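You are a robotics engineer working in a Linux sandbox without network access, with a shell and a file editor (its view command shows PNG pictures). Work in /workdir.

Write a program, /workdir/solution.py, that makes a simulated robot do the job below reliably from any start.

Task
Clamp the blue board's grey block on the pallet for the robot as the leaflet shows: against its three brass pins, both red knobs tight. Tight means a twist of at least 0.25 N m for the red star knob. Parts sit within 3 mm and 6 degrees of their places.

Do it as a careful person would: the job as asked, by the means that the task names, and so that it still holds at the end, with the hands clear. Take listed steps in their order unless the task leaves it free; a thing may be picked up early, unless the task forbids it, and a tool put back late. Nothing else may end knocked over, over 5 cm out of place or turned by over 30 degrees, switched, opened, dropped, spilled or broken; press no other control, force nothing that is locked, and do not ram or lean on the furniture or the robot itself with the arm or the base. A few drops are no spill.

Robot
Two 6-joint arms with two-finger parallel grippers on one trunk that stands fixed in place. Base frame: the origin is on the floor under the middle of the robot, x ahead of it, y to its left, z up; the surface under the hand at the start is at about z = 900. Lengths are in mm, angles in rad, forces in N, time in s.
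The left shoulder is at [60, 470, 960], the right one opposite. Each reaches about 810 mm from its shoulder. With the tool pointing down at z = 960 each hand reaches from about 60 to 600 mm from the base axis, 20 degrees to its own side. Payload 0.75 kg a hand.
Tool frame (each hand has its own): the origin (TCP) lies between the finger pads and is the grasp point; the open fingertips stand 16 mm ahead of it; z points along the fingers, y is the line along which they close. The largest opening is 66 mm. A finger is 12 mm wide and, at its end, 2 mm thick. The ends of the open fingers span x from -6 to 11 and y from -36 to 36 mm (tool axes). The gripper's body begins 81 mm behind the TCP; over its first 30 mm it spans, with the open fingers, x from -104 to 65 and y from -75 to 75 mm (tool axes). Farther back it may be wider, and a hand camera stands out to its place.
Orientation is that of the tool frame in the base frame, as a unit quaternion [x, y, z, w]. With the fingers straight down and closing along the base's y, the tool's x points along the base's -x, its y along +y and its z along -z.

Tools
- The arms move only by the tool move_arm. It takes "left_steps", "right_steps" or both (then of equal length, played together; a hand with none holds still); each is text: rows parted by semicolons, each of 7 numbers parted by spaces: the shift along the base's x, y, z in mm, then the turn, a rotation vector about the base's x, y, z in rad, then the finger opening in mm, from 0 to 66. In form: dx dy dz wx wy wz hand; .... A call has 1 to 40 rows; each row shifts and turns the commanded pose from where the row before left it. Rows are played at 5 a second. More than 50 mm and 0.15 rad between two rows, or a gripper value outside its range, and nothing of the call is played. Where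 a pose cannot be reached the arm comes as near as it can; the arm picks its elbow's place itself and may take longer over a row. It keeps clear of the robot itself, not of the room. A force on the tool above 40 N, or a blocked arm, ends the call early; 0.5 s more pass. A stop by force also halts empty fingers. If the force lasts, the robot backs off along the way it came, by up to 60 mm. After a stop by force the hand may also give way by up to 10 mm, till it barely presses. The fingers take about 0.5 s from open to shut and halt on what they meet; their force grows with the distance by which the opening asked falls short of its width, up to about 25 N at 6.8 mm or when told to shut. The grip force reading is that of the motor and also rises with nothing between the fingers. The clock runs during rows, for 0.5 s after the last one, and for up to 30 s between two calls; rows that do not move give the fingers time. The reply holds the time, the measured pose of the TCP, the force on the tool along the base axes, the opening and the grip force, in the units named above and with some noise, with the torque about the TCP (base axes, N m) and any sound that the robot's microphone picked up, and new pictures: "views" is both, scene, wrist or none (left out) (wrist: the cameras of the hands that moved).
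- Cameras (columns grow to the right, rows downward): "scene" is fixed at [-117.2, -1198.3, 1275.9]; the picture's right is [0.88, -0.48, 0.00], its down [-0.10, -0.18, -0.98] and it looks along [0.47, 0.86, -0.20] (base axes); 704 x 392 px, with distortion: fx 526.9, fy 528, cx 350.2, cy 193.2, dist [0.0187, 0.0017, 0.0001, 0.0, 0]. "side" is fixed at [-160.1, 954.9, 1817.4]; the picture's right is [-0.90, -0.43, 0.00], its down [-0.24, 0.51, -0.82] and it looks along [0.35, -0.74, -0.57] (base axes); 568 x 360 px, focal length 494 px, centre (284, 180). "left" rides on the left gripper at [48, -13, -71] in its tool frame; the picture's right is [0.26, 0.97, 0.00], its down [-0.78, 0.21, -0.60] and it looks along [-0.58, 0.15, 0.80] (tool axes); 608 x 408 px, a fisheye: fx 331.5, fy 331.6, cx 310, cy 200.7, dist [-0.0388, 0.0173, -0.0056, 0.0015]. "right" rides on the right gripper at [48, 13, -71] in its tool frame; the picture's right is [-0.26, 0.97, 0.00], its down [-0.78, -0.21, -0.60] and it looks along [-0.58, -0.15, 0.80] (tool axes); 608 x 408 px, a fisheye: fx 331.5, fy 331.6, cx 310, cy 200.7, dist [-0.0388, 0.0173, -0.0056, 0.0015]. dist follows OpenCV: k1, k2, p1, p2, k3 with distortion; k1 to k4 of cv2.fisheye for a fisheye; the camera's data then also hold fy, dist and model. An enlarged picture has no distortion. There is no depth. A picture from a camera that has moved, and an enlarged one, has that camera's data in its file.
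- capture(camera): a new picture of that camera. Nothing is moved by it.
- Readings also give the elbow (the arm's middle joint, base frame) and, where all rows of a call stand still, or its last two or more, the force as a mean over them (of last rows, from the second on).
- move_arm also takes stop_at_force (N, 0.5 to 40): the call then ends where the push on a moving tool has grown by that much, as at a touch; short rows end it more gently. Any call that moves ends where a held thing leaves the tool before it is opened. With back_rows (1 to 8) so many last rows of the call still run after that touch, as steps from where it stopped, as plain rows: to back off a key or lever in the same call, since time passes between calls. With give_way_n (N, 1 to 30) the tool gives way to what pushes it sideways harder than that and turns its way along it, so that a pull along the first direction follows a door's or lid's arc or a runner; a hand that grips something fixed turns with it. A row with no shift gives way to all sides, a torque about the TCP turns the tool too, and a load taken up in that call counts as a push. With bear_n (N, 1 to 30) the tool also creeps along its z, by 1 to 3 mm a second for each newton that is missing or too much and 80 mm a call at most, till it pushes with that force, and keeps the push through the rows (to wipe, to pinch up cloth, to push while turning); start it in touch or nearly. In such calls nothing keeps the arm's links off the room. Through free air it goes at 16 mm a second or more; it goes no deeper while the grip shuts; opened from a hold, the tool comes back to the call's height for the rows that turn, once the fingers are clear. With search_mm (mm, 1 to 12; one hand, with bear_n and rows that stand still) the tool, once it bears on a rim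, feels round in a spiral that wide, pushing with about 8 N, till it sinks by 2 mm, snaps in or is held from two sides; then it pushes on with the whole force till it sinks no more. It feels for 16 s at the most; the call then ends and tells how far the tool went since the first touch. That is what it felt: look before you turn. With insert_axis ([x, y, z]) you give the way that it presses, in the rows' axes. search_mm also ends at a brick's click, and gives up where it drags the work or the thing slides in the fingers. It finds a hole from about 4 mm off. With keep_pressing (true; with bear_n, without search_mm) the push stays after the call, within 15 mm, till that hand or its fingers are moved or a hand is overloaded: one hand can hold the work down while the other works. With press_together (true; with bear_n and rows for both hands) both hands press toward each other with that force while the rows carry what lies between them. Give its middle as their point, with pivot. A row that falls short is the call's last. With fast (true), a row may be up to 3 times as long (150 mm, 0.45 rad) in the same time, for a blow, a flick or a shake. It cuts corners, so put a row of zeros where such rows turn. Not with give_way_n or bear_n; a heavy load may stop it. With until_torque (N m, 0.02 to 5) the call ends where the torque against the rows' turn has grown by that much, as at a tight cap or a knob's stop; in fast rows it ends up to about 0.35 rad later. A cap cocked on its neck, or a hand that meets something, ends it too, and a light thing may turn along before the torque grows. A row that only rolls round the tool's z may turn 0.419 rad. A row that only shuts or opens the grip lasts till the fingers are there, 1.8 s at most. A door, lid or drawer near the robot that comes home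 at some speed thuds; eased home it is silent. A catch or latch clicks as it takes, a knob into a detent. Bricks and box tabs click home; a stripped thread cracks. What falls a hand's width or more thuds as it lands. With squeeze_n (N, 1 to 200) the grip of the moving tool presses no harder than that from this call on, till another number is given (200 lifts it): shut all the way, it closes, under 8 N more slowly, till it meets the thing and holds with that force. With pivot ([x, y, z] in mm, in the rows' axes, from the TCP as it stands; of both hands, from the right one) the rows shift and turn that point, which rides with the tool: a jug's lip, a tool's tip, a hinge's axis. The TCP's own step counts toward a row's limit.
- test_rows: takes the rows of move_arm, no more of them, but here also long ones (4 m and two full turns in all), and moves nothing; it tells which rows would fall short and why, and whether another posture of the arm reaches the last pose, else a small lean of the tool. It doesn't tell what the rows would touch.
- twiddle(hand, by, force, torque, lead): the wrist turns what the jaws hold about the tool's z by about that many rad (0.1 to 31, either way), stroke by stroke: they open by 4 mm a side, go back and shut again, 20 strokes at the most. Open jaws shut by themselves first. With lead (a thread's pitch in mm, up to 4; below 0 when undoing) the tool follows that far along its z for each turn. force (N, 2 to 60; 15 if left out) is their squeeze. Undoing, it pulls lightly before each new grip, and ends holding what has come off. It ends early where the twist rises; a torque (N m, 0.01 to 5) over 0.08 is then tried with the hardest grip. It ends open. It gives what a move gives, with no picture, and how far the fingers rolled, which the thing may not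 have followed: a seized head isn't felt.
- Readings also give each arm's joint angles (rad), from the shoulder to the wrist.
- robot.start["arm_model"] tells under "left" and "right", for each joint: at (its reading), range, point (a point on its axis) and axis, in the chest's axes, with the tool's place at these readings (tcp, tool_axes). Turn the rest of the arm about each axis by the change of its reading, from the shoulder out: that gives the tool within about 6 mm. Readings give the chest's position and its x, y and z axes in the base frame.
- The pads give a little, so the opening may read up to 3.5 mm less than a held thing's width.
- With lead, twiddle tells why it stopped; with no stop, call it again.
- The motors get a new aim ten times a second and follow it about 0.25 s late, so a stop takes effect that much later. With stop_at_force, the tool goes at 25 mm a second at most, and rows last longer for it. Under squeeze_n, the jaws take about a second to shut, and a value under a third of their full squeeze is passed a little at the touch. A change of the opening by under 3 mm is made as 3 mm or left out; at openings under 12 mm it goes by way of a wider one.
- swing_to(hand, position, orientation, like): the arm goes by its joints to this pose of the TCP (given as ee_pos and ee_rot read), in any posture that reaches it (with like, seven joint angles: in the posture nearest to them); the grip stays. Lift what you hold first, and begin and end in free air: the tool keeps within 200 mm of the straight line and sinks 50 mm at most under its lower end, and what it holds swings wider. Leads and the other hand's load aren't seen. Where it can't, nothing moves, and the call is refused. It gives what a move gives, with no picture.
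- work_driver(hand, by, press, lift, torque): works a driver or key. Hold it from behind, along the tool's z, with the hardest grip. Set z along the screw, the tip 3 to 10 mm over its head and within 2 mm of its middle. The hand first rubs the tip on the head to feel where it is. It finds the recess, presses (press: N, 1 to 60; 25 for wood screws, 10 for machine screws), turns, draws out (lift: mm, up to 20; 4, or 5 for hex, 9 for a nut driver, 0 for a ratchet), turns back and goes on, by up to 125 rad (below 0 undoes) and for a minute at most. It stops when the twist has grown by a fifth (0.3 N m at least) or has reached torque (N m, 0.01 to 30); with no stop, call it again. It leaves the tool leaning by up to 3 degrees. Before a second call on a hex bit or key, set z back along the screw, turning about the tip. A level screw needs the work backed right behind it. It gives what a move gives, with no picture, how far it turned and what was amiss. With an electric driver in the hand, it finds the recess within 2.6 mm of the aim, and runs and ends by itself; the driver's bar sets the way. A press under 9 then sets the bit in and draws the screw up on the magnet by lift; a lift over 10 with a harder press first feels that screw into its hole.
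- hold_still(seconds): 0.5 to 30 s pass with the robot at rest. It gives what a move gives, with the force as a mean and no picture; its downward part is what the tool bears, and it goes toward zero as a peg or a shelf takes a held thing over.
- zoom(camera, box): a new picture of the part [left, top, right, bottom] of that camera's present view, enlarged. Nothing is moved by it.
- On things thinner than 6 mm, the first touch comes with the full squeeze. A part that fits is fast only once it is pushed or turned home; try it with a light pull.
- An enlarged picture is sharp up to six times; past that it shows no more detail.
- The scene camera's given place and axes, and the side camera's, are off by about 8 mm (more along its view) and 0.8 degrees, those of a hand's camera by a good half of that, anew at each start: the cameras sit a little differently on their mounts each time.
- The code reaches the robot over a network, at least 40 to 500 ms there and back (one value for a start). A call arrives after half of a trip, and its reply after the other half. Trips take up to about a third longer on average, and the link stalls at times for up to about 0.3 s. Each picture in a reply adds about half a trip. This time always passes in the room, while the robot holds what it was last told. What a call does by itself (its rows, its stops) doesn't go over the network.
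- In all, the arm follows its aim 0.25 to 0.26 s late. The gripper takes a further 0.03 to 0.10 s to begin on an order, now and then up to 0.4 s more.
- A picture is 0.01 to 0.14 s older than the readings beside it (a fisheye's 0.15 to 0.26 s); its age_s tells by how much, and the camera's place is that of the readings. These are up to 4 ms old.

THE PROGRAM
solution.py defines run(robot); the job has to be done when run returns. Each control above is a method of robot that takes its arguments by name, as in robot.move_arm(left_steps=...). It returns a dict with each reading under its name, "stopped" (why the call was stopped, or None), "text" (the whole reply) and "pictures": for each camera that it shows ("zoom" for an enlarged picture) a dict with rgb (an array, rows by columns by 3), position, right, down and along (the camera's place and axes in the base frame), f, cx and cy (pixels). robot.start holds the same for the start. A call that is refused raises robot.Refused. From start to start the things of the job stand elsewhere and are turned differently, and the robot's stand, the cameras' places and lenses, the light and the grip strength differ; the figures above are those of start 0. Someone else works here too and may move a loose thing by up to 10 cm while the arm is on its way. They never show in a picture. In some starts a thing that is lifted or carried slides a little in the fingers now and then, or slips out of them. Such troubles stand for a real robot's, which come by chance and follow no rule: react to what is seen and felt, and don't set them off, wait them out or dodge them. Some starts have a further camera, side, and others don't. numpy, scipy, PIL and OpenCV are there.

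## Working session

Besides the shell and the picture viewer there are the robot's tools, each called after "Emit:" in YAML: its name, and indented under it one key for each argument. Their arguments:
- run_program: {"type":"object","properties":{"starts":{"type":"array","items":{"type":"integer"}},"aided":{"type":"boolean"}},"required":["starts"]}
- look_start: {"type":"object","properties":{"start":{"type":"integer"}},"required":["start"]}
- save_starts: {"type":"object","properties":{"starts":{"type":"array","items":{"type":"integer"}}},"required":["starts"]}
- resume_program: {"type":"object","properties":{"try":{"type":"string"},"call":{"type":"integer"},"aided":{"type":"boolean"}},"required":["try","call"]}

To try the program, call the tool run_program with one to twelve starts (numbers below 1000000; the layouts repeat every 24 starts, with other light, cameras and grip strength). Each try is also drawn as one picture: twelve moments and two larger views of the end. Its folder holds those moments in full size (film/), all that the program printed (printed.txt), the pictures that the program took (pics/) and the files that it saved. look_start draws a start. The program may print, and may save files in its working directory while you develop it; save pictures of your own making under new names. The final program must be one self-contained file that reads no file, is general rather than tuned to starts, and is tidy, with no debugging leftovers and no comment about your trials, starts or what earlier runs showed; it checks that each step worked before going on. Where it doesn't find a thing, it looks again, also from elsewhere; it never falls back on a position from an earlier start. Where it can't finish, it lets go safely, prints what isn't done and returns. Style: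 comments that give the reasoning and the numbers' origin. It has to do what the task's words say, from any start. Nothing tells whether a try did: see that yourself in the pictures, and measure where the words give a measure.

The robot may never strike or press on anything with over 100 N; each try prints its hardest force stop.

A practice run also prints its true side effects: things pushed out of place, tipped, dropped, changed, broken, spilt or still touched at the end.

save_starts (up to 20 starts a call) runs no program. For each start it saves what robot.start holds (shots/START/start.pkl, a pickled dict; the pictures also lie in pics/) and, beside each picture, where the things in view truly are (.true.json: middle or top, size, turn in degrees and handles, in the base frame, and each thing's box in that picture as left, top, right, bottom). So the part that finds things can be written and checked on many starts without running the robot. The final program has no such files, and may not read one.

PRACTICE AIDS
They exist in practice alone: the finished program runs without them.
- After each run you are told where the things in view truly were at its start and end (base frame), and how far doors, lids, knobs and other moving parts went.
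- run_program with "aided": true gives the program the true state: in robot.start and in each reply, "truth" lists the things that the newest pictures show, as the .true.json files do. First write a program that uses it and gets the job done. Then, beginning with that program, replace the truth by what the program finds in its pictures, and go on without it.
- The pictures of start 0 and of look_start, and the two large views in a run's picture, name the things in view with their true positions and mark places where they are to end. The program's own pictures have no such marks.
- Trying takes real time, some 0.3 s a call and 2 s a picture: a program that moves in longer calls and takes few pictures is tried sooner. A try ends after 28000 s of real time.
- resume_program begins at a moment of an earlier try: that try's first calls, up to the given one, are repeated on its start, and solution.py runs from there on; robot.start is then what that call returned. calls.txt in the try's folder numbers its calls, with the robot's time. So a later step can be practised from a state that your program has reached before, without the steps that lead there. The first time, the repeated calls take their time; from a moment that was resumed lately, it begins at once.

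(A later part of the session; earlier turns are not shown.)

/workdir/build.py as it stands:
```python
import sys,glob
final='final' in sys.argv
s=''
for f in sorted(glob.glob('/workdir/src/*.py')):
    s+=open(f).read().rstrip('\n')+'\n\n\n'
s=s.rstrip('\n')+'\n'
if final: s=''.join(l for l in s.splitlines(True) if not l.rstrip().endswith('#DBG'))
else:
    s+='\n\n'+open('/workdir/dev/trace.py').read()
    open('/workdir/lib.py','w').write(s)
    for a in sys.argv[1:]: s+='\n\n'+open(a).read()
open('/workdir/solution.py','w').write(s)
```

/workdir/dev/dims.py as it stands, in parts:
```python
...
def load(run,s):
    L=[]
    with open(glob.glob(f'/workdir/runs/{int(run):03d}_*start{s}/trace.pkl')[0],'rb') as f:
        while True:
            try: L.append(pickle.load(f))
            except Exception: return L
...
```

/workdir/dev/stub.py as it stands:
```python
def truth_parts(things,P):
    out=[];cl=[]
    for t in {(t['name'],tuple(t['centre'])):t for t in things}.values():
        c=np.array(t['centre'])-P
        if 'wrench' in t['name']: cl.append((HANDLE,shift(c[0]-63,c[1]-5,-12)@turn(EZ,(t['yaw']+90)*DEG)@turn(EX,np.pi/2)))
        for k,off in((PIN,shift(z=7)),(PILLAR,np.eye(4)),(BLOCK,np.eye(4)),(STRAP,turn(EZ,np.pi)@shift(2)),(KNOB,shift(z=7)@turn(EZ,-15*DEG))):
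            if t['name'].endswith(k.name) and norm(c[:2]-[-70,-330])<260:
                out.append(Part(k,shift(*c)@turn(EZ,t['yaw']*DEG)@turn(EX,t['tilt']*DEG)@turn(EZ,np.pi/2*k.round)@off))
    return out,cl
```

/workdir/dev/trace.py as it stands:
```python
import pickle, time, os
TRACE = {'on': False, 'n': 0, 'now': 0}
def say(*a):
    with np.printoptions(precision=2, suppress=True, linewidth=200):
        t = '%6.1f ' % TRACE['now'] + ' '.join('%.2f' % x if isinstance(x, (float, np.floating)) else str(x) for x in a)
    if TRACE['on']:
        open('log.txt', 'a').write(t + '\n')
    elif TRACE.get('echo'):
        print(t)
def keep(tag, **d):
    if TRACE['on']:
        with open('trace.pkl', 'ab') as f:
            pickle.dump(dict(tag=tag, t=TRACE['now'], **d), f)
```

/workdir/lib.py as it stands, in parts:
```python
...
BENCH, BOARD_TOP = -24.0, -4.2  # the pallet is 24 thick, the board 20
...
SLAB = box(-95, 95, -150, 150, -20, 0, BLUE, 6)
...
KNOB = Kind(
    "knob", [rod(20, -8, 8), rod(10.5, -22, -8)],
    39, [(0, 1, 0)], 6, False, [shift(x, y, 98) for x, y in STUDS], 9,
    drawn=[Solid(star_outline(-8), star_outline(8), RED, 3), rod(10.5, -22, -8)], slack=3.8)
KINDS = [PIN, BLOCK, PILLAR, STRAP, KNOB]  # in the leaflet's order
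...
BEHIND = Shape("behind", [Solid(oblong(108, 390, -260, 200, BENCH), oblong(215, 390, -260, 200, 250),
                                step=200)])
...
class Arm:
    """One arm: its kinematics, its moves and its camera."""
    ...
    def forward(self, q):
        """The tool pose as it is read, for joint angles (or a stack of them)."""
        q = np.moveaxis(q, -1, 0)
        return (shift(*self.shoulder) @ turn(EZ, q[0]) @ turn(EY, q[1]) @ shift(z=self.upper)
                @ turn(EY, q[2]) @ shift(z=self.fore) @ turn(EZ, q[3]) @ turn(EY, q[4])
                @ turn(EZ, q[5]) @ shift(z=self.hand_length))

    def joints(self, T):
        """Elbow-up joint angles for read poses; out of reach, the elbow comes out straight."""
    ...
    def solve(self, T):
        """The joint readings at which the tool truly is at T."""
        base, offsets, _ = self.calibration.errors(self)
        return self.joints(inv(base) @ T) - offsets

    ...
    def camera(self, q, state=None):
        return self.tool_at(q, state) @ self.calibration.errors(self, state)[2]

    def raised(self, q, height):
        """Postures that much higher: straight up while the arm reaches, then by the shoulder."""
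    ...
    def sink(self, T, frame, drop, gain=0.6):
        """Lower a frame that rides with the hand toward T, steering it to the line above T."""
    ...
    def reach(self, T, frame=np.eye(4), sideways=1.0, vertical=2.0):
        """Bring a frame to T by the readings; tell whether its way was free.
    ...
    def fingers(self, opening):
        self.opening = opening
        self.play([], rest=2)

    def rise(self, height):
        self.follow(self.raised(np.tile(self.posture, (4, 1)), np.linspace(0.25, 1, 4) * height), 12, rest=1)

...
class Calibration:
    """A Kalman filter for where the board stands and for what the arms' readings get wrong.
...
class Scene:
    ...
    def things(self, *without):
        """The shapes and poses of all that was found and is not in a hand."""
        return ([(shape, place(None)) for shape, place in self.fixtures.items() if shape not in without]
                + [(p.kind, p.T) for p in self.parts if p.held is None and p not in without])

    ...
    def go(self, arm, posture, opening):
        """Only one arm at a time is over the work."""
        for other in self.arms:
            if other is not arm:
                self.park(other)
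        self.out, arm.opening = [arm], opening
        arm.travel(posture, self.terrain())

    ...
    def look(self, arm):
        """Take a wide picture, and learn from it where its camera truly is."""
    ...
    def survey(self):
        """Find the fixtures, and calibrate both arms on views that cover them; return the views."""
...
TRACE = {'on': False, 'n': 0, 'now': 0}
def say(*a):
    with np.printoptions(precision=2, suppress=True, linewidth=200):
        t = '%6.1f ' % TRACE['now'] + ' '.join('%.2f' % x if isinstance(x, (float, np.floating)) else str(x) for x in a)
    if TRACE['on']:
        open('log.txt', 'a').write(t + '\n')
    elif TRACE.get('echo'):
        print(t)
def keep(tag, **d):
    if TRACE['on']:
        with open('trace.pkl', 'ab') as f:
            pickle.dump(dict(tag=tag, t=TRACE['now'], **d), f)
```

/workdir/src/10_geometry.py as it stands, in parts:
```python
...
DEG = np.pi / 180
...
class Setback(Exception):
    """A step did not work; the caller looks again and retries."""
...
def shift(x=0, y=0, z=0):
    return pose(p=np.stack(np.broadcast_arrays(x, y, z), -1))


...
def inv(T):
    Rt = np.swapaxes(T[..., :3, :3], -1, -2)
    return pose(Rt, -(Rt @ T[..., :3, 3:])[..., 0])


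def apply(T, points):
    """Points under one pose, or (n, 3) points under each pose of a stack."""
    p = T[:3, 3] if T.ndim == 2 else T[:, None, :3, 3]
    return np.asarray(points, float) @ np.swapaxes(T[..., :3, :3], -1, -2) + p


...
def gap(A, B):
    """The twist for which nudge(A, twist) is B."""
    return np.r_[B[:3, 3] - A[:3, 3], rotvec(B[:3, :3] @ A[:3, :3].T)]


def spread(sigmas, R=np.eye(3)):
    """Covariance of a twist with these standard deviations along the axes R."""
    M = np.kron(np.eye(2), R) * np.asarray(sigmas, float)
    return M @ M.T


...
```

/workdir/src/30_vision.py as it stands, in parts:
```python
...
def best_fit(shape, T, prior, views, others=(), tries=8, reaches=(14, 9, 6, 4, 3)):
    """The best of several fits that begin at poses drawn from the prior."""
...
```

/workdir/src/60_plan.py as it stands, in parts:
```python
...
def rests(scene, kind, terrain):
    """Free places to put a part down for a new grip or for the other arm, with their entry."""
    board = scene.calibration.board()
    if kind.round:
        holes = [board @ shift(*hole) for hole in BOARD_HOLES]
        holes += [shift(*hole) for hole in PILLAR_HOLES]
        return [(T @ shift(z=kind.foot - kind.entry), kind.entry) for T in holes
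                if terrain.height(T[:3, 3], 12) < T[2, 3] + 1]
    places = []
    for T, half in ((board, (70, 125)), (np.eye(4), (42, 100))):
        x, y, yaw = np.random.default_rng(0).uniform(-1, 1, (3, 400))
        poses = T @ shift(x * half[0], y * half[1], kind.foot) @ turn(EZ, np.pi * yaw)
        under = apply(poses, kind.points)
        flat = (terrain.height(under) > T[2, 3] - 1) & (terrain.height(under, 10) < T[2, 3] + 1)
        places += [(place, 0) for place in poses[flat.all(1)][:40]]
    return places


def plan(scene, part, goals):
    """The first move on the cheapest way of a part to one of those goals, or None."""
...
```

```bash
cd /workdir; python3 - <<'E'
s=open('src/60_plan.py').read()
s=s.replace('''    for T, half in ((board, (70, 125)), (np.eye(4), (42, 100))):''','''    # On the board, or on the bench before the pallet, no nearer its edge than the board lies.
    front = apply(board, SLAB.corners)[:, 0].min()
    for T, half in ((board, (70, 125)), (shift(front + 45, 0, BENCH), (5, 125))):''').replace("[:40]]","[:30]]")
open('src/60_plan.py','w').write(s)
E
cat > src/70_job.py <<'E'
# ---------------------------------------------------------------- the job

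class Job(Scene):

    def refit(self, part, views, doubt=1.5):
        """Fit a resting part near where it should be; tell whether it is there."""
        kind, upright = part.kind, abs(part.T[2, 2]) > 0.99
        tip = 0.01 if upright else 0.04
        prior = spread([1, 1, 1, tip, tip, 0.001 if kind.round else 0.04 * doubt], part.T[:3, :3])
        prior[:3, :3] = np.diag(np.square([doubt, doubt, 0.6]))
        fit = best_fit(kind, part.T, prior, views, self.things(part), 5)
        say("   refit", [v.number for v in views], kind.name, fit.seen, fit.support, gap(part.T, fit.T) * [1, 1, 1, 57, 57, 57])  #DBG
        keep("fit", n=views[-1].number, cam=views[-1].T, tool=views[-1].hand[0][1], kind=kind.name, T=fit.T, T0=part.T)  #DBG
        if fit.merit > 0.3:
            part.T = fit.T
        return fit.merit > 0.3

    def close_up(self, arm, kind, T):
        local = apply(inv(arm.camera(arm.posture)) @ T, kind.corners)
        tangents = local[:, :2] / local[:, 2:]
        half = min(np.ptp(tangents, axis=0).max() / 2 + 0.1, 0.75)
        return self.view(arm, (tangents.min(0) + tangents.max(0)) / 2, half)

    def holds(self, arm):
        """Make sure that the fingers still have their load; the pads give up to 3.5 mm."""
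        part = arm.load
        if not -6 < arm.width - part.kind.width < 3:
            part.T, part.held, arm.load = arm.tool @ part.held, None, None
            raise Setback(f"the {part.kind.name} is not between the fingers")

    def check_load(self, arm):
        """See how the load sits in the fingers now."""
        self.holds(arm)
        part, tool = arm.load, arm.tool
        view = self.close_up(arm, part.kind, tool @ part.held)
        prior = spread([2, 0.5, 2, 0.015, 0.05, 0.015], tool[:3, :3])
        fit = best_fit(part.kind, tool @ part.held, prior, [view], self.things(), 8, (24, 14, 9, 5, 3))
        say("   load", view.number, part.kind.name, fit.seen, fit.support, gap(part.held, inv(tool) @ fit.T) * [1, 1, 1, 57, 57, 57])  #DBG
        keep("fit", n=view.number, cam=view.T, tool=tool, kind=part.kind.name, T=fit.T, T0=tool @ part.held, load=True)  #DBG
        if fit.merit > 0.25:
            part.held = inv(tool) @ fit.T

    def pick(self, part, move):
        arm, kind = move.arm, part.kind
        top = apply(part.T, kind.corners)[:, 2].max()
        hover = top - (part.T @ move.grip)[2, 3] + 40
        self.go(arm, arm.raised(arm.solve(part.T @ move.grip), hover), 66)
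        if not self.refit(part, [self.look(arm)]):
            raise Setback(f"the {kind.name} is not where it was")
        arm.opening = move.opening
        if not arm.reach(part.T @ move.grip):
            raise Setback(f"the fingers met something on their way to the {kind.name}")
        before = arm.tool
        arm.fingers(0)
        say("   shut", arm.width, gap(before, arm.tool), arm.force, arm.reply[arm.name + "_grasp_force"])  #DBG
        part.held, arm.load = inv(arm.tool) @ part.T, part
        part.held[1, 3] = 0
        self.holds(arm)
        arm.rise(kind.entry + 12)
        say("   lifted", arm.width, gap(before, arm.tool), arm.force)  #DBG
        self.holds(arm)

    def put(self, part, move):
        arm, kind = move.arm, part.kind
        self.go(arm, arm.raised(arm.solve(move.to @ inv(part.held)), move.entry + 24), 0)
        self.look(arm)
        self.check_load(arm)
        seat = shift(z=-kind.foot) @ move.to
        frame = part.held @ inv(move.to) @ seat
        arm.reach(shift(z=move.entry + 4) @ seat, frame, 0.5, 2)
        free, height = arm.force[2], move.entry + 4
        for _ in range(20):
            height = arm.sink(seat, frame, 2.5, 0.6 * (height > move.entry - 3))[2]
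            if arm.force[2] > free + 8:
                break
        if kind is KNOB and move.goal is not None:
            return self.screw(part, move)
        part.T = arm.tool @ part.held
        say("   put", kind.name, gap(move.to, part.T) * [1, 1, 1, 57, 57, 57])  #DBG
        for _ in range(4):
            if arm.force[2] > free + 3:
                arm.sink(seat, frame, -3, 0)
        before = arm.tool
        arm.fingers(move.release)
        say("   open", gap(before, arm.tool), arm.force)  #DBG
        part.held = arm.load = None
        part.T = move.to
        arm.rise(45)
        arm.fingers(66)
        self.refit(part, [self.look(arm)])
        part.goal = move.goal
E
cat > dev/e5.py <<'E'
PP={0:(460,20),1:(460,120),2:(510,170),3:(460,120),4:(460,220),5:(460,120),6:(460,320),7:(510,270),8:(460,220),9:(560,20),10:(510,270),11:(460,70)}
def screw(self,part,move): raise Setback('at knob')
Job.screw=screw
def run(robot):
    TRACE['on']=True
    S=Job(robot);keep('start',start=robot.start)
    V=S.survey();say(S.calibration.state[:3],'\n',S.calibration.state[3:].reshape(2,18)*([1]*3+[57]*9+[1]*3+[57]*3))
    b=[t for t in robot.start['truth'] if 'kit board' in t['name']][0]
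    P=np.r_[np.round(b['centre'][:2]-S.calibration.state[:2],-1),924]
    S.parts,cl=truth_parts(robot.start['truth'],P);S.clutter=[(BEHIND,np.eye(4))]+cl
    for p in S.parts: S.refit(p,V)
    try:
        for k in KINDS:
            for p in [p for p in S.parts if p.kind is k]:
                while p.goal is None:
                    m=plan(S,p,[g for g in range(len(k.goals)) if g not in [o.goal for o in S.parts if o.kind is k]])
                    say('MOVE',m.arm.name,np.arccos(-(p.T@m.grip)[2,2].clip(-1,1))/DEG,(p.T@m.grip)[2,0],m.opening)
                    S.pick(p,m);S.put(p,m)
    except Setback as e: print(e)
    pickle.dump((S.calibration.state,S.calibration.cov,[(p.kind.name,p.T,p.held,p.goal) for p in S.parts]),open('end.pkl','wb'))
E
python3 build.py dev/stub.py dev/e5.py; python3 a10.py 9 0
```

```text
9 pin: r52/52 pin: r52/52 block: r60/60 pillar: l45/-45 pillar: r-22/-22 strap: r52/52 strap: r-30/-30 l45/45 knob: r45/45 knob: r0/0 l38/38 10
0 pin: r-22/-22 pin: r30/30 pin: r30/30 block: r30/30 pillar: r-15/75 pillar: l-37/-37 strap: r23/23 strap: r0/0 l15/15 knob: r23/23 knob: r0/0 l15/15 10
```

Emit:
run_program:
  starts: [4,0]
  aided: true

```text
start 4: the program ran to its end; ended at 280 s after 143 calls; force stops 0; side effects: none; picture: runs/009_start4/film.png
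truly, at the start (base frame, mm): brass stop pin middle [330.0, 15.0, 925.0], turned -90.0 degrees; brass stop pin middle [330.0, -35.0, 925.0], turned -90.0 degrees; brass stop pin middle [278.0, -102.0, 919.0], turned -116.0 degrees; small grey block middle [390.0, -35.0, 952.0], turned -90.0 degrees; heel pillar middle [501.0, 58.0, 943.0], turned 93.0 degrees; black clamp strap middle [328.0, -195.0, 933.0], turned -90.0 degrees; heel pillar middle [489.0, -279.0, 943.0], turned 83.0 degrees; black clamp strap middle [388.0, -195.0, 933.0], turned -90.0 degrees; red star knob middle [453.0, -140.0, 935.0], turned -90.0 degrees; red star knob middle [453.0, -220.0, 935.0], turned -90.0 degrees; clamp kit board middle [390.0, -110.0, 913.0], turned -90.0 degrees; steel pallet middle [460.0, 220.0, 955.0], turned -90.0 degrees; red T-handle vice wrench middle [599.0, -101.0, 912.0], turned -85.0 degrees; swarf tin middle [590.0, -220.0, 925.0], turned -90.0 degrees; swarf curl middle [610.0, -223.0, 909.0], turned -81.0 degrees; paint brush middle [580.0, -410.0, 908.0], turned -82.0 degrees
truly, at the end (base frame, mm): brass stop pin middle [460.0, 264.0, 929.0], turned -135.0 degrees; brass stop pin middle [485.0, 242.0, 929.0], turned 45.0 degrees; brass stop pin middle [485.0, 198.0, 929.0], turned 165.0 degrees; small grey block middle [444.0, -59.0, 952.0], turned -87.0 degrees; heel pillar middle [501.0, 58.0, 943.0], turned 93.0 degrees; black clamp strap middle [328.0, -195.0, 933.0], turned -90.0 degrees; heel pillar middle [489.0, -279.0, 943.0], turned 83.0 degrees; black clamp strap middle [388.0, -195.0, 933.0], turned -90.0 degrees; red star knob middle [453.0, -140.0, 935.0], turned -90.0 degrees; red star knob middle [453.0, -220.0, 935.0], turned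 -90.0 degrees; clamp kit board middle [390.0, -110.0, 913.0], turned -90.0 degrees; red T-handle vice wrench middle [599.0, -101.0, 912.0], turned -85.0 degrees; steel pallet middle [460.0, 220.0, 955.0], turned -90.0 degrees; swarf tin middle [590.0, -220.0, 925.0], turned -90.0 degrees; pallet leaflet middle [712.0, 182.0, 1033.0], turned -90.0 degrees; paint brush middle [580.0, -410.0, 908.0], turned -82.0 degrees
the block is not where it was

start 0: the program ran to its end; ended at 578 s after 427 calls; force stops 0; side effects: pl knob0 is still touched; picture: runs/009_start0/film.png
truly, at the start (base frame, mm): brass stop pin middle [320.0, -206.0, 925.0], turned -90.0 degrees; brass stop pin middle [320.0, -256.0, 925.0], turned -90.0 degrees; brass stop pin middle [320.0, -306.0, 925.0], turned -90.0 degrees; small grey block middle [380.0, -256.0, 952.0], turned -90.0 degrees; heel pillar middle [518.0, -238.0, 911.0], turned 90.0 degrees; black clamp strap middle [317.0, -416.0, 933.0], turned -90.0 degrees; heel pillar middle [366.0, -144.0, 943.0], turned 112.0 degrees; black clamp strap middle [377.0, -416.0, 933.0], turned -90.0 degrees; red star knob middle [443.0, -361.0, 935.0], turned -90.0 degrees; red star knob middle [442.0, -441.0, 935.0], turned -90.0 degrees; clamp kit board middle [380.0, -331.0, 913.0], turned -90.0 degrees; red T-handle vice wrench middle [599.0, -301.0, 912.0], turned -85.0 degrees; swarf tin middle [590.0, -420.0, 925.0], turned -90.0 degrees; blue shop rag middle [622.0, 318.0, 901.0], its own corners [[506.0, 427.0, 901.0], [512.0, 209.0, 901.0], [732.0, 214.0, 901.0], [726.0, 432.0, 901.0]], 100% lying open
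truly, at the end (base frame, mm): brass stop pin middle [485.0, -2.0, 929.0], turned -101.0 degrees; brass stop pin middle [460.0, 65.0, 929.0], turned -90.0 degrees; brass stop pin middle [486.0, 42.0, 929.0], turned -123.0 degrees; small grey block middle [460.0, 20.0, 956.0], turned -90.0 degrees; heel pillar middle [460.0, -82.0, 956.0], turned -11.0 degrees; black clamp strap middle [460.0, -48.0, 994.0], turned -90.0 degrees; heel pillar middle [460.0, 122.0, 956.0], turned 75.0 degrees; black clamp strap middle [459.0, 88.0, 994.0], turned 90.0 degrees; red star knob middle [460.0, -46.0, 1024.0], turned -29.0 degrees; red star knob middle [442.0, -441.0, 935.0], turned -90.0 degrees; steel pallet middle [460.0, 20.0, 955.0], turned -90.0 degrees; pallet leaflet middle [673.0, -24.0, 1033.0], turned -89.0 degrees; red T-handle vice wrench middle [599.0, -302.0, 912.0], turned -84.0 degrees; clamp kit board middle [380.0, -331.0, 913.0], turned -90.0 degrees; swarf tin middle [590.0, -420.0, 925.0], turned -90.0 degrees; blue shop rag middle [622.0, 318.0, 901.0], its own corners [[506.0, 427.0, 901.0], [512.0, 209.0, 901.0], [732.0, 214.0, 901.0], [726.0, 432.0, 901.0]], 100% lying open
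truly, parts that move: front vice jaw slides from -12 (shut) to 22 (open) mm: 0 at the start, 0 to 0 on the way, 0 at the end; red plate lock lever turns from 0 (shut) to 60 (open) degrees: 0 at the start, 0 to 0 on the way, 0 at the end
at knob
```

```bash
cd /workdir; grep -v 'sink\|reg \|refit \[[0-9]*,' runs/009_start0/log.txt | sed 's/  */ /g' | cut -c1-130
```

```text
 47.2 fingers left 370 0.95 [ 0.11 -0.47 0.3 0.15 -0.16 0.17] [0.54 0.47 1.17]
 81.4 fingers right 370 0.91 [-0.55 -0.52 0.78 0.24 -0.14 0.34] [0.84 0.96 1.28]
 81.4 [ -80.21 -350.91 -0. ] 
 [[-454.68 -16.42 -922.95 0.06 0.77 0.09 0.63 -0.7 -0.11 -2.74 1.33 6.02 -3.63 -5.11 -0.71 0.01 -0.59 -0.11]
 [-465.82 -18.28 -924.29 -0.15 0.2 0.12 0.69 0.31 -0.62 -2.51 -0.86 2.03 -2.71 -3.17 -1.62 -0.07 0.02 -0.32]]
 81.4 plan pin [-139.97 -225.17 8.88] -> [ 25.4 -22. 12. ] 2 cost 4.09 4
 81.4 MOVE right 21.75 0.37 28.00
 105.8 refit [14] pin 96 0.52 [ 0.16 -0.39 -0.03 -0.13 0.54 -0.01]
 113.3 shut 14.80 [-0.11 0.3 -0.21 0. 0. -0. ] [ 0.2 -0.3 4.9] 25.70
 114.9 lifted 14.80 [-1.76 -1.06 13.17 -0.02 0.02 -0. ] [ 1.1 0.6 -3.6]
 120.2 load 16 pin 85 0.60 [ 0.32 0.26 0.23 -0.92 1.14 -0.37]
 142.4 put pin [ 1.14 0.35 11.59 0.21 -0.35 -0.22]
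 144.5 open [-0.09 -0.11 -0.31 -0. 0. 0. ] [1.9 1.9 0.9]
 147.7 refit [17] pin 97 0.94 [-0.09 -0.06 -0.34 -0.13 0.47 -0. ]
 147.7 plan pin [-139.87 -274.9 8.86] -> [ 0. 44.4 12. ] 0 cost 4.31 3
 147.7 MOVE right 29.57 -0.49 28.00
 155.5 refit [18] pin 99 0.93 [ 0.02 -0.88 -0.41 0.69 -0.14 0. ]
 161.6 shut 14.80 [ 0.47 0.48 -0.74 0. -0. -0.01] [-0.5 -1.9 8.7] 25.00
 163.3 lifted 14.80 [-2.95 -2. 13.7 -0.02 0.01 -0.01] [ 0.2 1.9 -2.9]
 169.1 load 20 pin 117 0.62 [-0.59 0.03 0.67 -0.15 -2.26 0.07]
 188.8 put pin [ 0.5 0.93 11.04 0.55 -0.33 -0.17]
 191.8 open [-0.36 0.19 4.71 0. -0. 0. ] [-5.6 -7.1 -1.9]
 195.2 refit [21] pin 93 0.63 [-0.01 0.01 -0.41 0.27 -0.47 -0. ]
 195.2 plan pin [-139.98 -325.36 8.3 ] -> [25.4 22. 12. ] 1 cost 4.28 2
 195.2 MOVE right 29.63 -0.49 28.00
 200.3 refit [22] pin 90 0.89 [-0.49 -0.33 -0.11 0.71 -0.13 -0. ]
 209.1 shut 14.80 [-0.35 -0.23 -1.86 0. 0.01 0. ] [-1.2 -0.1 2.3] 25.10
 210.8 lifted 14.80 [-2.22 -0.98 16.89 -0. 0.03 0. ] [ 0.1 0.8 -3.9]
 216.6 load 24 pin 116 0.60 [ 0.39 0.1 -0.12 0.16 -1.17 -0.03]
 240.0 put pin [ 0.39 0.49 0.15 0.27 -0.28 0.08]
 243.5 open [ 0.31 -0.2 0.01 -0. -0. -0. ] [-0.3 -1.3 -0.6]
 247.2 refit [25] pin 96 0.76 [ 0.27 -0.25 -0.39 -0.21 -0.51 0. ]
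 247.2 plan block [ -79.77 -275.79 28.05] -> [ 0.4 0.4 32. ] 0 cost 3.91 2
 247.2 MOVE right 29.79 -0.50 46.00
 251.9 refit [26] block 41 0.92 [-0.22 1.92 -2.21 0.08 -0. -1.28]
 258.4 shut 33.60 [-0.03 0. -0.22 0. 0. -0. ] [ 1.9 -0.6 7. ] 25.50
 259.8 lifted 33.60 [-3.02 -2.01 0.85 -0.01 0.02 -0. ] [-1.2 -0.1 -4.4]
 265.3 load 28 block 82 0.76 [ 0.89 -0.23 -1.58 0.39 -0.58 0.01]
 283.2 put block [ 0.56 1.51 -1.42 0.74 -0.06 -0.31]
 286.4 open [ 0.31 0.1 0.04 -0. -0. -0. ] [0.5 0.3 0.6]
 289.7 refit [29] block 56 0.88 [-0.25 0.47 -0.78 0.25 0.31 -0.23]
 289.7 plan pillar [ 58.22 -258.52 -13.25] -> [ 0. -102. 32.] 1 cost 5.90 3
 289.7 MOVE right 15.54 0.27 34.00
 295.3 refit [30] pillar 121 0.77 [ 0.37 -0.02 0. -0. -0.3 0.21]
 302.7 shut 20.90 [-0.09 -0.22 -0.42 0. 0. -0. ] [-2. -1.9 4.7] 24.90
 304.2 lifted 20.90 [-0.52 -3.84 7.63 -0.02 0.02 -0. ] [ 3.3 0. -4. ]
 310.8 load 32 pillar 112 0.72 [-0.06 -0.16 -0.59 0.11 0.36 -0.18]
 324.9 put pillar [ 0.92 1.52 -0.11 0.97 -0.15 -0.23]
 329.6 open [-1.09 -0.76 -2.58 -0.02 0.01 0.01] [-1.3 0.3 0.6]
 332.8 refit [33] pillar 83 0.59 [-0.1 0.05 -0.37 0.08 -0.12 -0. ]
 332.8 plan pillar [ -94.19 -164.62 19.14] -> [ 0. 102. 32.] 0 cost 4.42 2
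 332.8 MOVE left 37.93 0.61 34.00
 344.5 refit [34] pillar 174 0.80 [-0. 0.25 0.45 0.17 0.03 -0. ]
 351.1 shut 20.90 [-0.09 -0.1 0.51 -0. -0. -0. ] [ 3.7 -4.8 -0.4] 25.20
 352.6 lifted 20.90 [-2.45 0.43 27.75 -0.01 -0.01 -0.01] [-1.4 3.3 -3. ]
 357.4 load 36 pillar 149 0.56 [ 0.28 0.26 -0.23 -0.01 0.11 -0.62]
 380.5 put pillar [ 0.72 0.3 -0.12 -0.5 0.27 0.68]
 383.6 open [-0.33 -0.2 -0.22 0. -0. -0. ] [-3.3 2. -0.1]
 386.8 refit [37] pillar 173 0.81 [ 0.24 0. 0.18 -0.25 0.41 -0. ]
 386.8 plan strap [-141.63 -433.38 9.52] -> [ 0. -66. 70.] 1 cost 3.51 3
 386.8 MOVE right 22.56 -0.38 38.00
 395.6 refit [38] strap 107 0.89 [-1.34 -0.17 -0.86 -0.35 -0.05 -0.18]
 401.5 shut 25.80 [ 0.08 0.2 -0.32 0. 0. 0. ] [-1.2 -0.2 4.5] 24.90
 403.2 lifted 25.80 [-2.22 -0.73 24.02 -0. 0.03 -0.01] [ 0.5 0.2 -4.3]
 408.4 load 40 strap 125 0.79 [-0.21 0.06 0.26 -0.82 -0.62 0.09]
 429.5 put strap [-0.58 0.2 -0.28 2.03 -1.75 0.12]
 432.5 open [-1.82 -2.63 -0.58 -0.02 0.01 0. ] [-4.2 -4.6 -3.1]
 435.6 refit [41] strap 101 0.80 [-0.12 -0.38 -1.17 -0.02 -0.03 0.1 ]
 435.6 plan strap [ -81.8 -433.69 9.98] -> [-135.44 -101.31 -18. ] None cost 7.05 62
 435.6 MOVE right 0.54 -0.01 38.00
 442.4 refit [42] strap 99 0.87 [-0.85 -0.32 -1.84 -0.15 0.27 -0.08]
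 448.2 shut 25.80 [-0.1 0. -0.1 -0. 0. 0. ] [1.1 0.3 4.6] 25.40
 449.9 lifted 25.80 [-4.19 -0.55 19.76 -0. 0.04 0. ] [ 0.6 0.3 -4.6]
 459.9 load 44 strap 108 0.77 [-0.07 -0.02 2.05 -0.69 0.6 -0.04]
 479.5 put strap [ 1.15 0.66 -0.93 0.38 -0.57 -0.19]
 482.6 open [-0.88 -1.02 -0.02 -0.01 0. 0. ] [ 0.7 2. -1.1]
 485.8 refit [45] strap 99 0.86 [ 0.95 0.41 -1.05 -0.1 -0.32 -0.14]
 485.8 plan strap [-134.49 -100.9 -19.05] -> [ 0. 66. 70.] 0 cost 4.05 2
 485.8 MOVE left 14.99 -0.26 38.00
 496.6 refit [46] strap 133 0.88 [ 0.15 0.14 0.01 -0.2 0.21 0.01]
 507.0 shut 25.80 [ 0.2 0.11 0.25 0. -0. -0. ] [ 1. -1.7 -0.4] 24.90
 508.7 lifted 25.80 [ 0.07 -1.12 38.91 -0.02 -0.02 -0.01] [-3. 7.5 -2.8]
 512.7 load 48 strap 141 0.77 [-0. 0.01 -0.68 0.53 0.09 -0.04]
 536.1 put strap [ 0.26 -0.42 -0.8 0.19 0.07 0.11]
 538.2 open [-0.1 0.1 0.2 0. -0. -0. ] [ 1.4 -1.1 -0.1]
 541.4 refit [49] strap 107 0.95 [-0.05 0.17 -1.14 0.06 -0.83 0.04]
 541.4 plan knob [ -16.71 -380.9 18.78] -> [ 0. -66. 98.] 1 cost 3.51 9
 541.4 MOVE right 22.12 -0.38 51.00
 549.9 refit [50] knob 134 0.67 [-0.24 -0.53 -0.63 0. -0.36 -0.17]
 556.5 shut 36.80 [ 0.7 0.06 -0.26 -0. -0. -0. ] [ 0.5 -0.5 6.5] 25.00
 557.9 lifted 36.80 [-3.16 -0.88 6.73 -0.01 0.03 -0. ] [-0.4 -0.8 -3.3]
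 562.9 load 52 knob 139 0.60 [-0.77 0.06 0.1 0.22 -0.25 0.05]
```

```bash
cd /workdir; cat > lg.sh <<'E'
# lg.sh run start t0 t1 [grep -v pattern]
awk -v a=$3 -v b=$4 '$1>=a && $1<=b' runs/$(printf %03d $1)_*start$2/log.txt | grep -v "${5:-zzzz}" | sed -E 's/([0-9]\.[0-9])[0-9]([] ])/\1\2/g;s/  */ /g;s/\[ /[/g' | cut -c1-170
E
sh lg.sh 9 0 105 145; sh lg.sh 9 0 169 192; sh lg.sh 9 0 228 241; grep 'reg ' runs/009_start0/log.txt | awk '$1>100' | awk 'NR%3==0' | sed 's/  */ /g'
```

```text
 105.8 refit [14] pin 96 0.5 [0.1 -0.3 -0.0 -0.1 0.5 -0.0]
 107.6 sink 25.7 [-0.0 -1.0 21.1 0.1 -0.4 0.3] [0.5 0.9 1.7] 28.10
 108.5 sink 11.6 [0.2 -0.1 10.0 0.1 -0.3 0.1] [-0.1 0.2 2.4] 28.10
 109.3 sink 5.5 [0.0 0.3 4.1 0.0 -0.2 0. ] [0.5 0.4 1.6] 28.10
 110.2 sink 2.2 [-0.1 1.1 2.0 0.0 -0.0 0.1 ] [1. 0.7 2.4] 28.10
 111.1 sink 1.1 [-1.0 0.8 0.5 0.2 0.3 0.1] [-0.1 0.5 2.9] 28.10
 112.0 sink 0.0 [0.2 -0.8 0.2 -0.1 0.1 -0.1 ] [0.4 -0.3 1.3] 28.10
 113.3 shut 14.8 [-0.1 0.3 -0.2 0. 0. -0. ] [0.2 -0.3 4.9] 25.70
 114.9 lifted 14.8 [-1.7 -1.0 13.1 -0.0 0.0 -0. ] [1.1 0.6 -3.6]
 120.2 reg 15 pallet False 167 0.7 [0.1 -0.1 0.4 0.0 -0.2 -0.0]
 120.2 load 16 pin 85 0.6 [0.3 0.2 0.2 -0.9 1.1 -0.3]
 121.8 sink 0.0 [2.7 -0.0 5.9 -0.3 -0.2 -0.6] [8.6 8.5 1.6] 14.80
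 122.7 sink 0.0 [1.0 1.5 6.0 0.0 -0.2 0.1] [6.6 5.3 -0.1] 14.80
 123.6 sink 3.3 [-0.9 -0.3 4.0 -0.1 0.0 0.1] [8.9 9.4 1.1] 14.80
 124.5 sink 2.2 [-1.0 -0.0 2.1 -0.1 0.0 0.0] [8.5 8.5 1.2] 14.80
 125.3 sink 1.1 [-0.9 0.3 0.8 0.0 0.0 0.1 ] [9.4 8.3 1.8] 14.80
 126.2 sink 0.0 [-1.0 0.3 0.9 -0.0 -0.0 0.0] [7.8 7.4 1.2] 14.80
 127.2 sink 0.0 [-0.9 0.4 1.3 -0. -0.1 0.0] [-0.9 0.2 -3.3] 14.80
 128.1 sink 0.0 [-0.8 0.3 1.6 -0. -0.1 0.0] [0.3 -1. -2.3] 14.80
 128.9 sink 0.8 [-0.8 0.4 1.9 0.1 -0.0 -0.0] [3.1 2.7 -0.5] 14.80
 129.8 sink 1.0 [0.0 0.5 2.6 0.2 -0.0 -0.1] [6.7 5.1 1.5] 14.80
 130.7 sink 1.4 [-0.0 -0.0 -2.8 0.0 0.1 -0.2] [6.8 7.7 1. ] 14.80
 131.6 sink -1.5 [0.3 -0.4 -2.5 0.0 -0.0 -0.2] [3.4 3. -1.9] 14.80
 132.4 sink -1.4 [0.4 -0.4 4.6 0.0 -0.2 0.0] [-2.9 -3.2 -3.5] 14.80
 133.3 sink 2.5 [1.2 0.2 5.1 0.2 -0.5 0.0] [5.4 5.1 0.6] 14.80
 134.3 sink 2.8 [1.2 0.2 3.0 0.2 -0.3 0.1] [5.7 5.7 1. ] 14.80
 135.2 sink 1.6 [-0.7 -0. 2.6 0.1 -0. 0.1] [-1.1 -1.3 -1.7] 14.80
 136.1 sink 2.5 [-0.8 0.1 20.7 0.1 -0. 0.1] [3.7 3.2 0. ] 14.80
 137.0 sink 2.5 [-0.2 0.0 19.5 0.2 -0.0 -0.0] [3.1 3.3 0.8] 14.80
 138.0 sink 2.5 [0.6 0.8 19.5 0.4 -0.1 -0.0] [2. 3. 0.9] 14.80
 138.8 sink 2.5 [0.5 -0.4 15.8 0.0 -0.0 -0.4 ] [-0.4 0.1 0.6] 14.80
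 139.7 sink 2.5 [0.7 -0.8 13.8 0.0 -0.0 -0.3] [2.8 3.6 2. ] 14.80
 140.6 sink 2.5 [1.1 -0.4 12.3 0.0 -0.0 -0.4] [2.5 1.7 1.5] 14.80
 141.5 sink 2.5 [1.1 -0.4 12.2 0.0 -0.2 -0.3] [-0.8 -1.3 2.7] 14.80
 142.4 sink 2.5 [1.3 0.4 11.5 0.2 -0.3 -0.2] [2. 2.1 8.2] 14.80
 142.4 put pin [1.1 0.3 11.5 0.2 -0.3 -0.2]
 143.2 sink -3.0 [1.0 0.2 11.3 0.1 -0.2 -0.2] [-1.7 -1.1 -0.8] 14.80
 144.5 open [-0.0 -0.1 -0.3 -0. 0. 0. ] [1.9 1.9 0.9]
 169.1 reg 19 pallet False 115 0.9 [0.1 -0.1 -0.0 -0.0 -0.0 -0. ]
 169.1 load 20 pin 117 0.6 [-0.5 0.0 0.6 -0.1 -2.2 0.0]
 170.8 sink 0.0 [4.1 0.2 23.2 1.9 -1.5 -0.2] [-5.8 -5.7 -2.8] 14.80
 171.6 sink 0.0 [1.7 1.7 22.3 1.8 -1.4 0.0] [2.4 1.7 -0.2] 14.80
 172.5 sink 12.3 [-0.9 -0.2 2.8 0.4 -0.1 -0.0] [5. 5.8 0.9] 14.80
 173.4 sink 1.5 [-0.5 -0.0 11.9 0.7 -0.6 0.1] [-4.6 -5.8 -1.5] 14.80
 174.3 sink 6.5 [-0.1 0.8 7.5 0.4 -0.4 0.2 ] [-0.2 0.2 -0.4] 14.80
 175.3 sink 4.1 [-0.2 1.0 2.0 -0.0 0.1 0.0] [-1.1 -2.7 -0.5] 14.80
 176.2 sink 1.1 [-0.2 0.2 -16.7 -0.8 0.7 -0.1] [7.4 8.5 0.4] 14.80
 177.2 sink -9.1 [-0.1 0.0 -7.0 -0.3 0.4 -0.0] [5.5 6.7 -0.4] 14.80
 178.2 sink -3.8 [-0.4 -0.1 1.7 -0.1 0.2 -0.0] [2.4 3.3 0. ] 14.80
 179.2 sink 2.5 [0.2 0.4 11.9 0.1 -0.5 -0.2] [-0.1 0.2 -3. ] 14.80
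 180.0 sink 2.5 [0.0 0.7 11.0 0.1 -0.5 -0.2] [6.5 8.7 1.9] 14.80
 180.9 sink 2.5 [0.0 0.7 10.9 0.5 -0.3 0.2] [6.8 7.4 2.5] 14.80
 181.8 sink 2.5 [-0.5 -0.2 13.4 0.5 -0.2 0.3] [-2.5 -4. -2.5] 14.80
 182.7 sink 2.5 [0.1 0.7 21.2 1.0 -0.4 0.1] [-5.5 -5.8 -2.1] 14.80
 183.6 sink 2.5 [2.1 0.4 18.2 1.0 -0.8 -0.2] [3.9 3.7 0.8] 14.80
 184.4 sink 2.5 [0.3 0.9 11.5 0.6 -0.5 -0.2] [5. 4.9 5.5] 14.80
 185.3 sink 2.5 [-0.7 0.4 11.9 0.5 -0.3 0.2] [-3. -5.3 -1.6] 14.80
 186.2 sink 2.5 [-0.4 0.2 11.0 0.4 -0.4 0.2] [3.4 4.9 0.9] 14.80
 187.1 sink 2.5 [-0.5 0.0 11.5 0.2 -0.0 -0.1] [-5.7 -7.8 -2.1] 14.80
 187.9 sink 2.5 [0.1 0.7 11.8 0.4 -0.1 -0.0] [0.4 -0.4 1.8] 14.80
 188.8 sink 2.5 [0.6 1.1 11.0 0.5 -0.3 -0.1] [0.2 1.7 8.7] 14.80
 188.8 put pin [0.5 0.9 11.0 0.5 -0.3 -0.1]
 189.7 sink -3.0 [0.3 0.6 6.0 0.3 -0.1 -0.1] [3. 4.3 1.2] 14.80
 191.8 open [-0.3 0.1 4.7 0. -0. 0. ] [-5.6 -7.1 -1.9]
 228.4 sink 1.1 [0.7 -0.4 2.1 0.1 -0.3 -0.1] [-1.6 -3.8 -2.2] 14.80
 229.3 sink 1.1 [-0.6 0.4 8.3 0.3 -0.1 0.2] [-5.8 -7.6 -2.6] 14.80
 230.3 sink 4.6 [0.4 0.3 4.3 0.2 -0.1 -0.0] [-1. -1.6 0. ] 14.80
 231.2 sink 2.3 [-0.1 -0.4 2.0 0.0 0.0 -0.1] [-3. -4.6 -1.3] 14.80
 232.1 sink 1.1 [-0.4 -0.7 2.3 -0. 0.1 -0.1] [-1.2 -1.2 0.3] 14.80
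 233.0 sink 2.5 [0.0 0.1 16.8 0.0 0.0 -0.1] [1.1 1.8 1. ] 14.80
 233.8 sink 2.5 [-0.1 0.0 11. -0.1 0.0 -0.1] [3.8 3.7 2. ] 14.80
 234.7 sink 2.5 [-0.0 -0.0 5.4 -0.2 0.2 0.0] [5.2 5.1 1.4] 14.80
 235.6 sink 2.5 [-0.0 0.0 5.0 -0.2 0.2 0.0] [-1.6 -1.5 -0.8] 14.80
 236.5 sink 2.5 [0.2 0.3 5.1 -0.1 0.0 0.0] [1.5 2.7 1.7] 14.80
 237.4 sink 2.5 [0.3 0.2 0.2 -0.1 0.1 0.0] [4. 5.5 6.6] 14.80
 238.2 sink 2.5 [0.4 0.3 0.2 -0. -0. 0.1] [3. 2.6 7.9] 14.80
 239.1 sink 2.5 [0.4 0.5 0.1 0.1 -0.0 0.1] [2.3 2.7 8.2] 14.80
 240.0 sink 2.5 [0.5 0.6 0.1 0.2 -0.2 0.0] [1.7 2.4 9.6] 14.80
 240.0 put pin [0.3 0.4 0.1 0.2 -0.2 0.0]
 240.9 sink -3.0 [0.3 0.5 0.1 0.3 -0.1 0.2] [-1.7 -1.9 4.5] 14.80
 147.7 reg 17 board False 71 0.75 [ 0.16 -0.05 0.23 -0.01 -0.01 0.03]
 195.2 reg 21 pallet False 164 0.82 [-0.14 0.06 -0.45 0.02 -0.08 -0.04]
 216.6 reg 23 pallet False 73 0.86 [ 0.21 -0.2 0.53 -0.01 -0.07 0.01]
 251.9 reg 26 board False 76 0.99 [-0.09 0.58 -0.22 0.01 -0.02 0.03]
 295.3 reg 30 board False 171 0.90 [-0.28 0.42 1.27 0.05 -0.32 -0.05]
 344.5 reg 34 board False 164 0.91 [-0.22 -0.48 0.54 0.06 -0.04 0.12]
 395.6 reg 38 pallet False 271 0.80 [-0.62 0.14 -0.33 0.24 0.18 -0.03]
 435.6 reg 41 pallet False 194 0.80 [ 0.05 -1.26 -0.24 -0.05 0.06 -0.03]
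 485.8 reg 45 board False 134 0.89 [-0.14 0.34 0.14 0.01 -0.04 0.08]
 541.4 reg 49 pallet False 176 0.71 [-0.41 0.63 0.09 -0.19 -0.01 0.07]
```

```bash
cd /workdir; cat > a9.py <<'E'
from dev.dims import *
f=lambda v:' '.join('%5.0f'%x for x in v)
for s in (0,1):
    a=Arm(FR(pickle.load(open(f'shots/{s}/start.pkl','rb'))),'left',Calibration())
    L=pickle.load(open(f'runs/007_start{s}/log.pkl','rb'))
    A=a.joints(np.array([l[1] for l in L])).reshape(24,16,6)*1000;R=a.joints(np.array([l[2] for l in L])).reshape(24,16,6)*1000
    def tau(l):
        q=a.joints(l[2]);J=np.array([gap(a.forward(q),a.forward(q+d)) for d in np.eye(6)*1e-5])/1e-5
        return J@np.r_[l[4]/1000,l[5]]
    Tq=np.array([tau(l) for l in L]).reshape(24,16,6)
    D=np.diff(R,axis=1);Ld=(A-R)[:,1:]
    for j in range(6):
        p=D[...,j]>2;n=D[...,j]<-2;c=np.polyfit(Ld[...,j].ravel(),Tq[:,1:,j].ravel(),1)
        print(j,'up %.1f+-%.1f down %.1f+-%.1f'%(Ld[...,j][p].mean(),Ld[...,j][p].std(),Ld[...,j][n].mean(),Ld[...,j][n].std()),'tau up %.2f+-%.2f dn %.2f+-%.2f'%(Tq[:,1:,j][p].mean(),Tq[:,1:,j][p].std(),Tq[:,1:,j][n].mean(),Tq[:,1:,j][n].std()),'k %.0f res %.2f'%(c[0]*1000,np.std(np.polyval(c,Ld[...,j])-Tq[:,1:,j])))
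    if s==0:
      for k in (5,7):
        for j in (1,2): print(j,'aim ',f(A[k,:,j]-R[k,0,j]));print(j,'read',f(R[k,:,j]-R[k,0,j]));print(j,'tau ',f(Tq[k,:,j]*100))
E
python3 a9.py
```

```text
0 up -1.4+-2.3 down -5.2+-2.1 tau up -0.24+-0.29 dn 0.37+-0.34 k -12 res 0.38
1 up -11.7+-13.1 down -25.9+-9.2 tau up -0.11+-0.68 dn -0.11+-0.67 k 13 res 0.63
2 up -5.1+-7.6 down -15.1+-9.4 tau up -1.30+-0.69 dn 1.15+-0.75 k -75 res 1.04
3 up 1.6+-7.7 down 3.9+-7.9 tau up 0.00+-0.10 dn -0.04+-0.11 k -2 res 0.10
4 up 8.1+-6.3 down 3.2+-5.8 tau up 0.74+-0.56 dn -1.00+-0.63 k 48 res 0.92
5 up -4.2+-6.4 down -1.7+-5.8 tau up 0.01+-0.03 dn -0.01+-0.02 k 0 res 0.02
1 aim     -2   -19   -15   -15   -16   -25   -16   -17   -23   -28   -33   -38   -42   -46   -50   -54
1 read     0     0    -0     1    -1     0    -3    -3    -3    -2    -2    -4   -14   -15   -14   -20
1 tau    105   123    87    90   -31  -132   124   -78   -59   -82   -56   -48   -50   -48  -102   -25
2 aim    -12     6   -25   -24   -17     4   -41   -24    -5    13    31    48    64    79    95   109
2 read     0    10   -14   -18   -17    13   -21   -25    -8    13    29    41    70    78    86   107
2 tau    185   116   127   136   -73  -233   127  -137  -144  -182  -195  -194  -200  -215  -222  -177
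1 aim      1    -5    -6    -1    -1   -11    -7     3     5     5    -3   -15   -23   -24   -21   -24
1 read     0     6     3     1     3     3     1     1     2     7     7     8     6     1     2     1
1 tau     29   -51    92   102  -129   -77    80    97   -23   -49   -33   -81   -42   -11   -54   -23
2 aim    -11    -7   -22   -35   -20    12   -16   -46   -41   -34   -11    17    39    49    54    66
2 read     0     2    -9   -24   -26    10     4   -28   -26   -32   -18     6    38    57    57    64
2 tau     66   -97   128   175  -103  -127   123   187    60   -12   -69  -143  -187  -177  -170  -163
0 up -9.7+-1.0 down -15.8+-2.5 tau up 0.07+-0.28 dn 0.06+-0.22 k -24 res 0.34
1 up -21.7+-17.5 down -32.6+-12.3 tau up -0.26+-0.49 dn 0.13+-0.65 k -2 res 0.60
2 up 23.5+-15.1 down 16.2+-16.3 tau up -1.20+-0.67 dn 0.76+-0.72 k -32 res 0.98
3 up 27.0+-5.7 down 26.9+-6.2 tau up -0.01+-0.10 dn -0.01+-0.10 k 2 res 0.10
4 up -20.0+-15.1 down -24.8+-15.0 tau up 0.50+-0.51 dn -0.98+-0.62 k 17 res 0.83
5 up -19.6+-7.5 down -24.1+-7.6 tau up 0.01+-0.02 dn -0.00+-0.02 k 0 res 0.02
```

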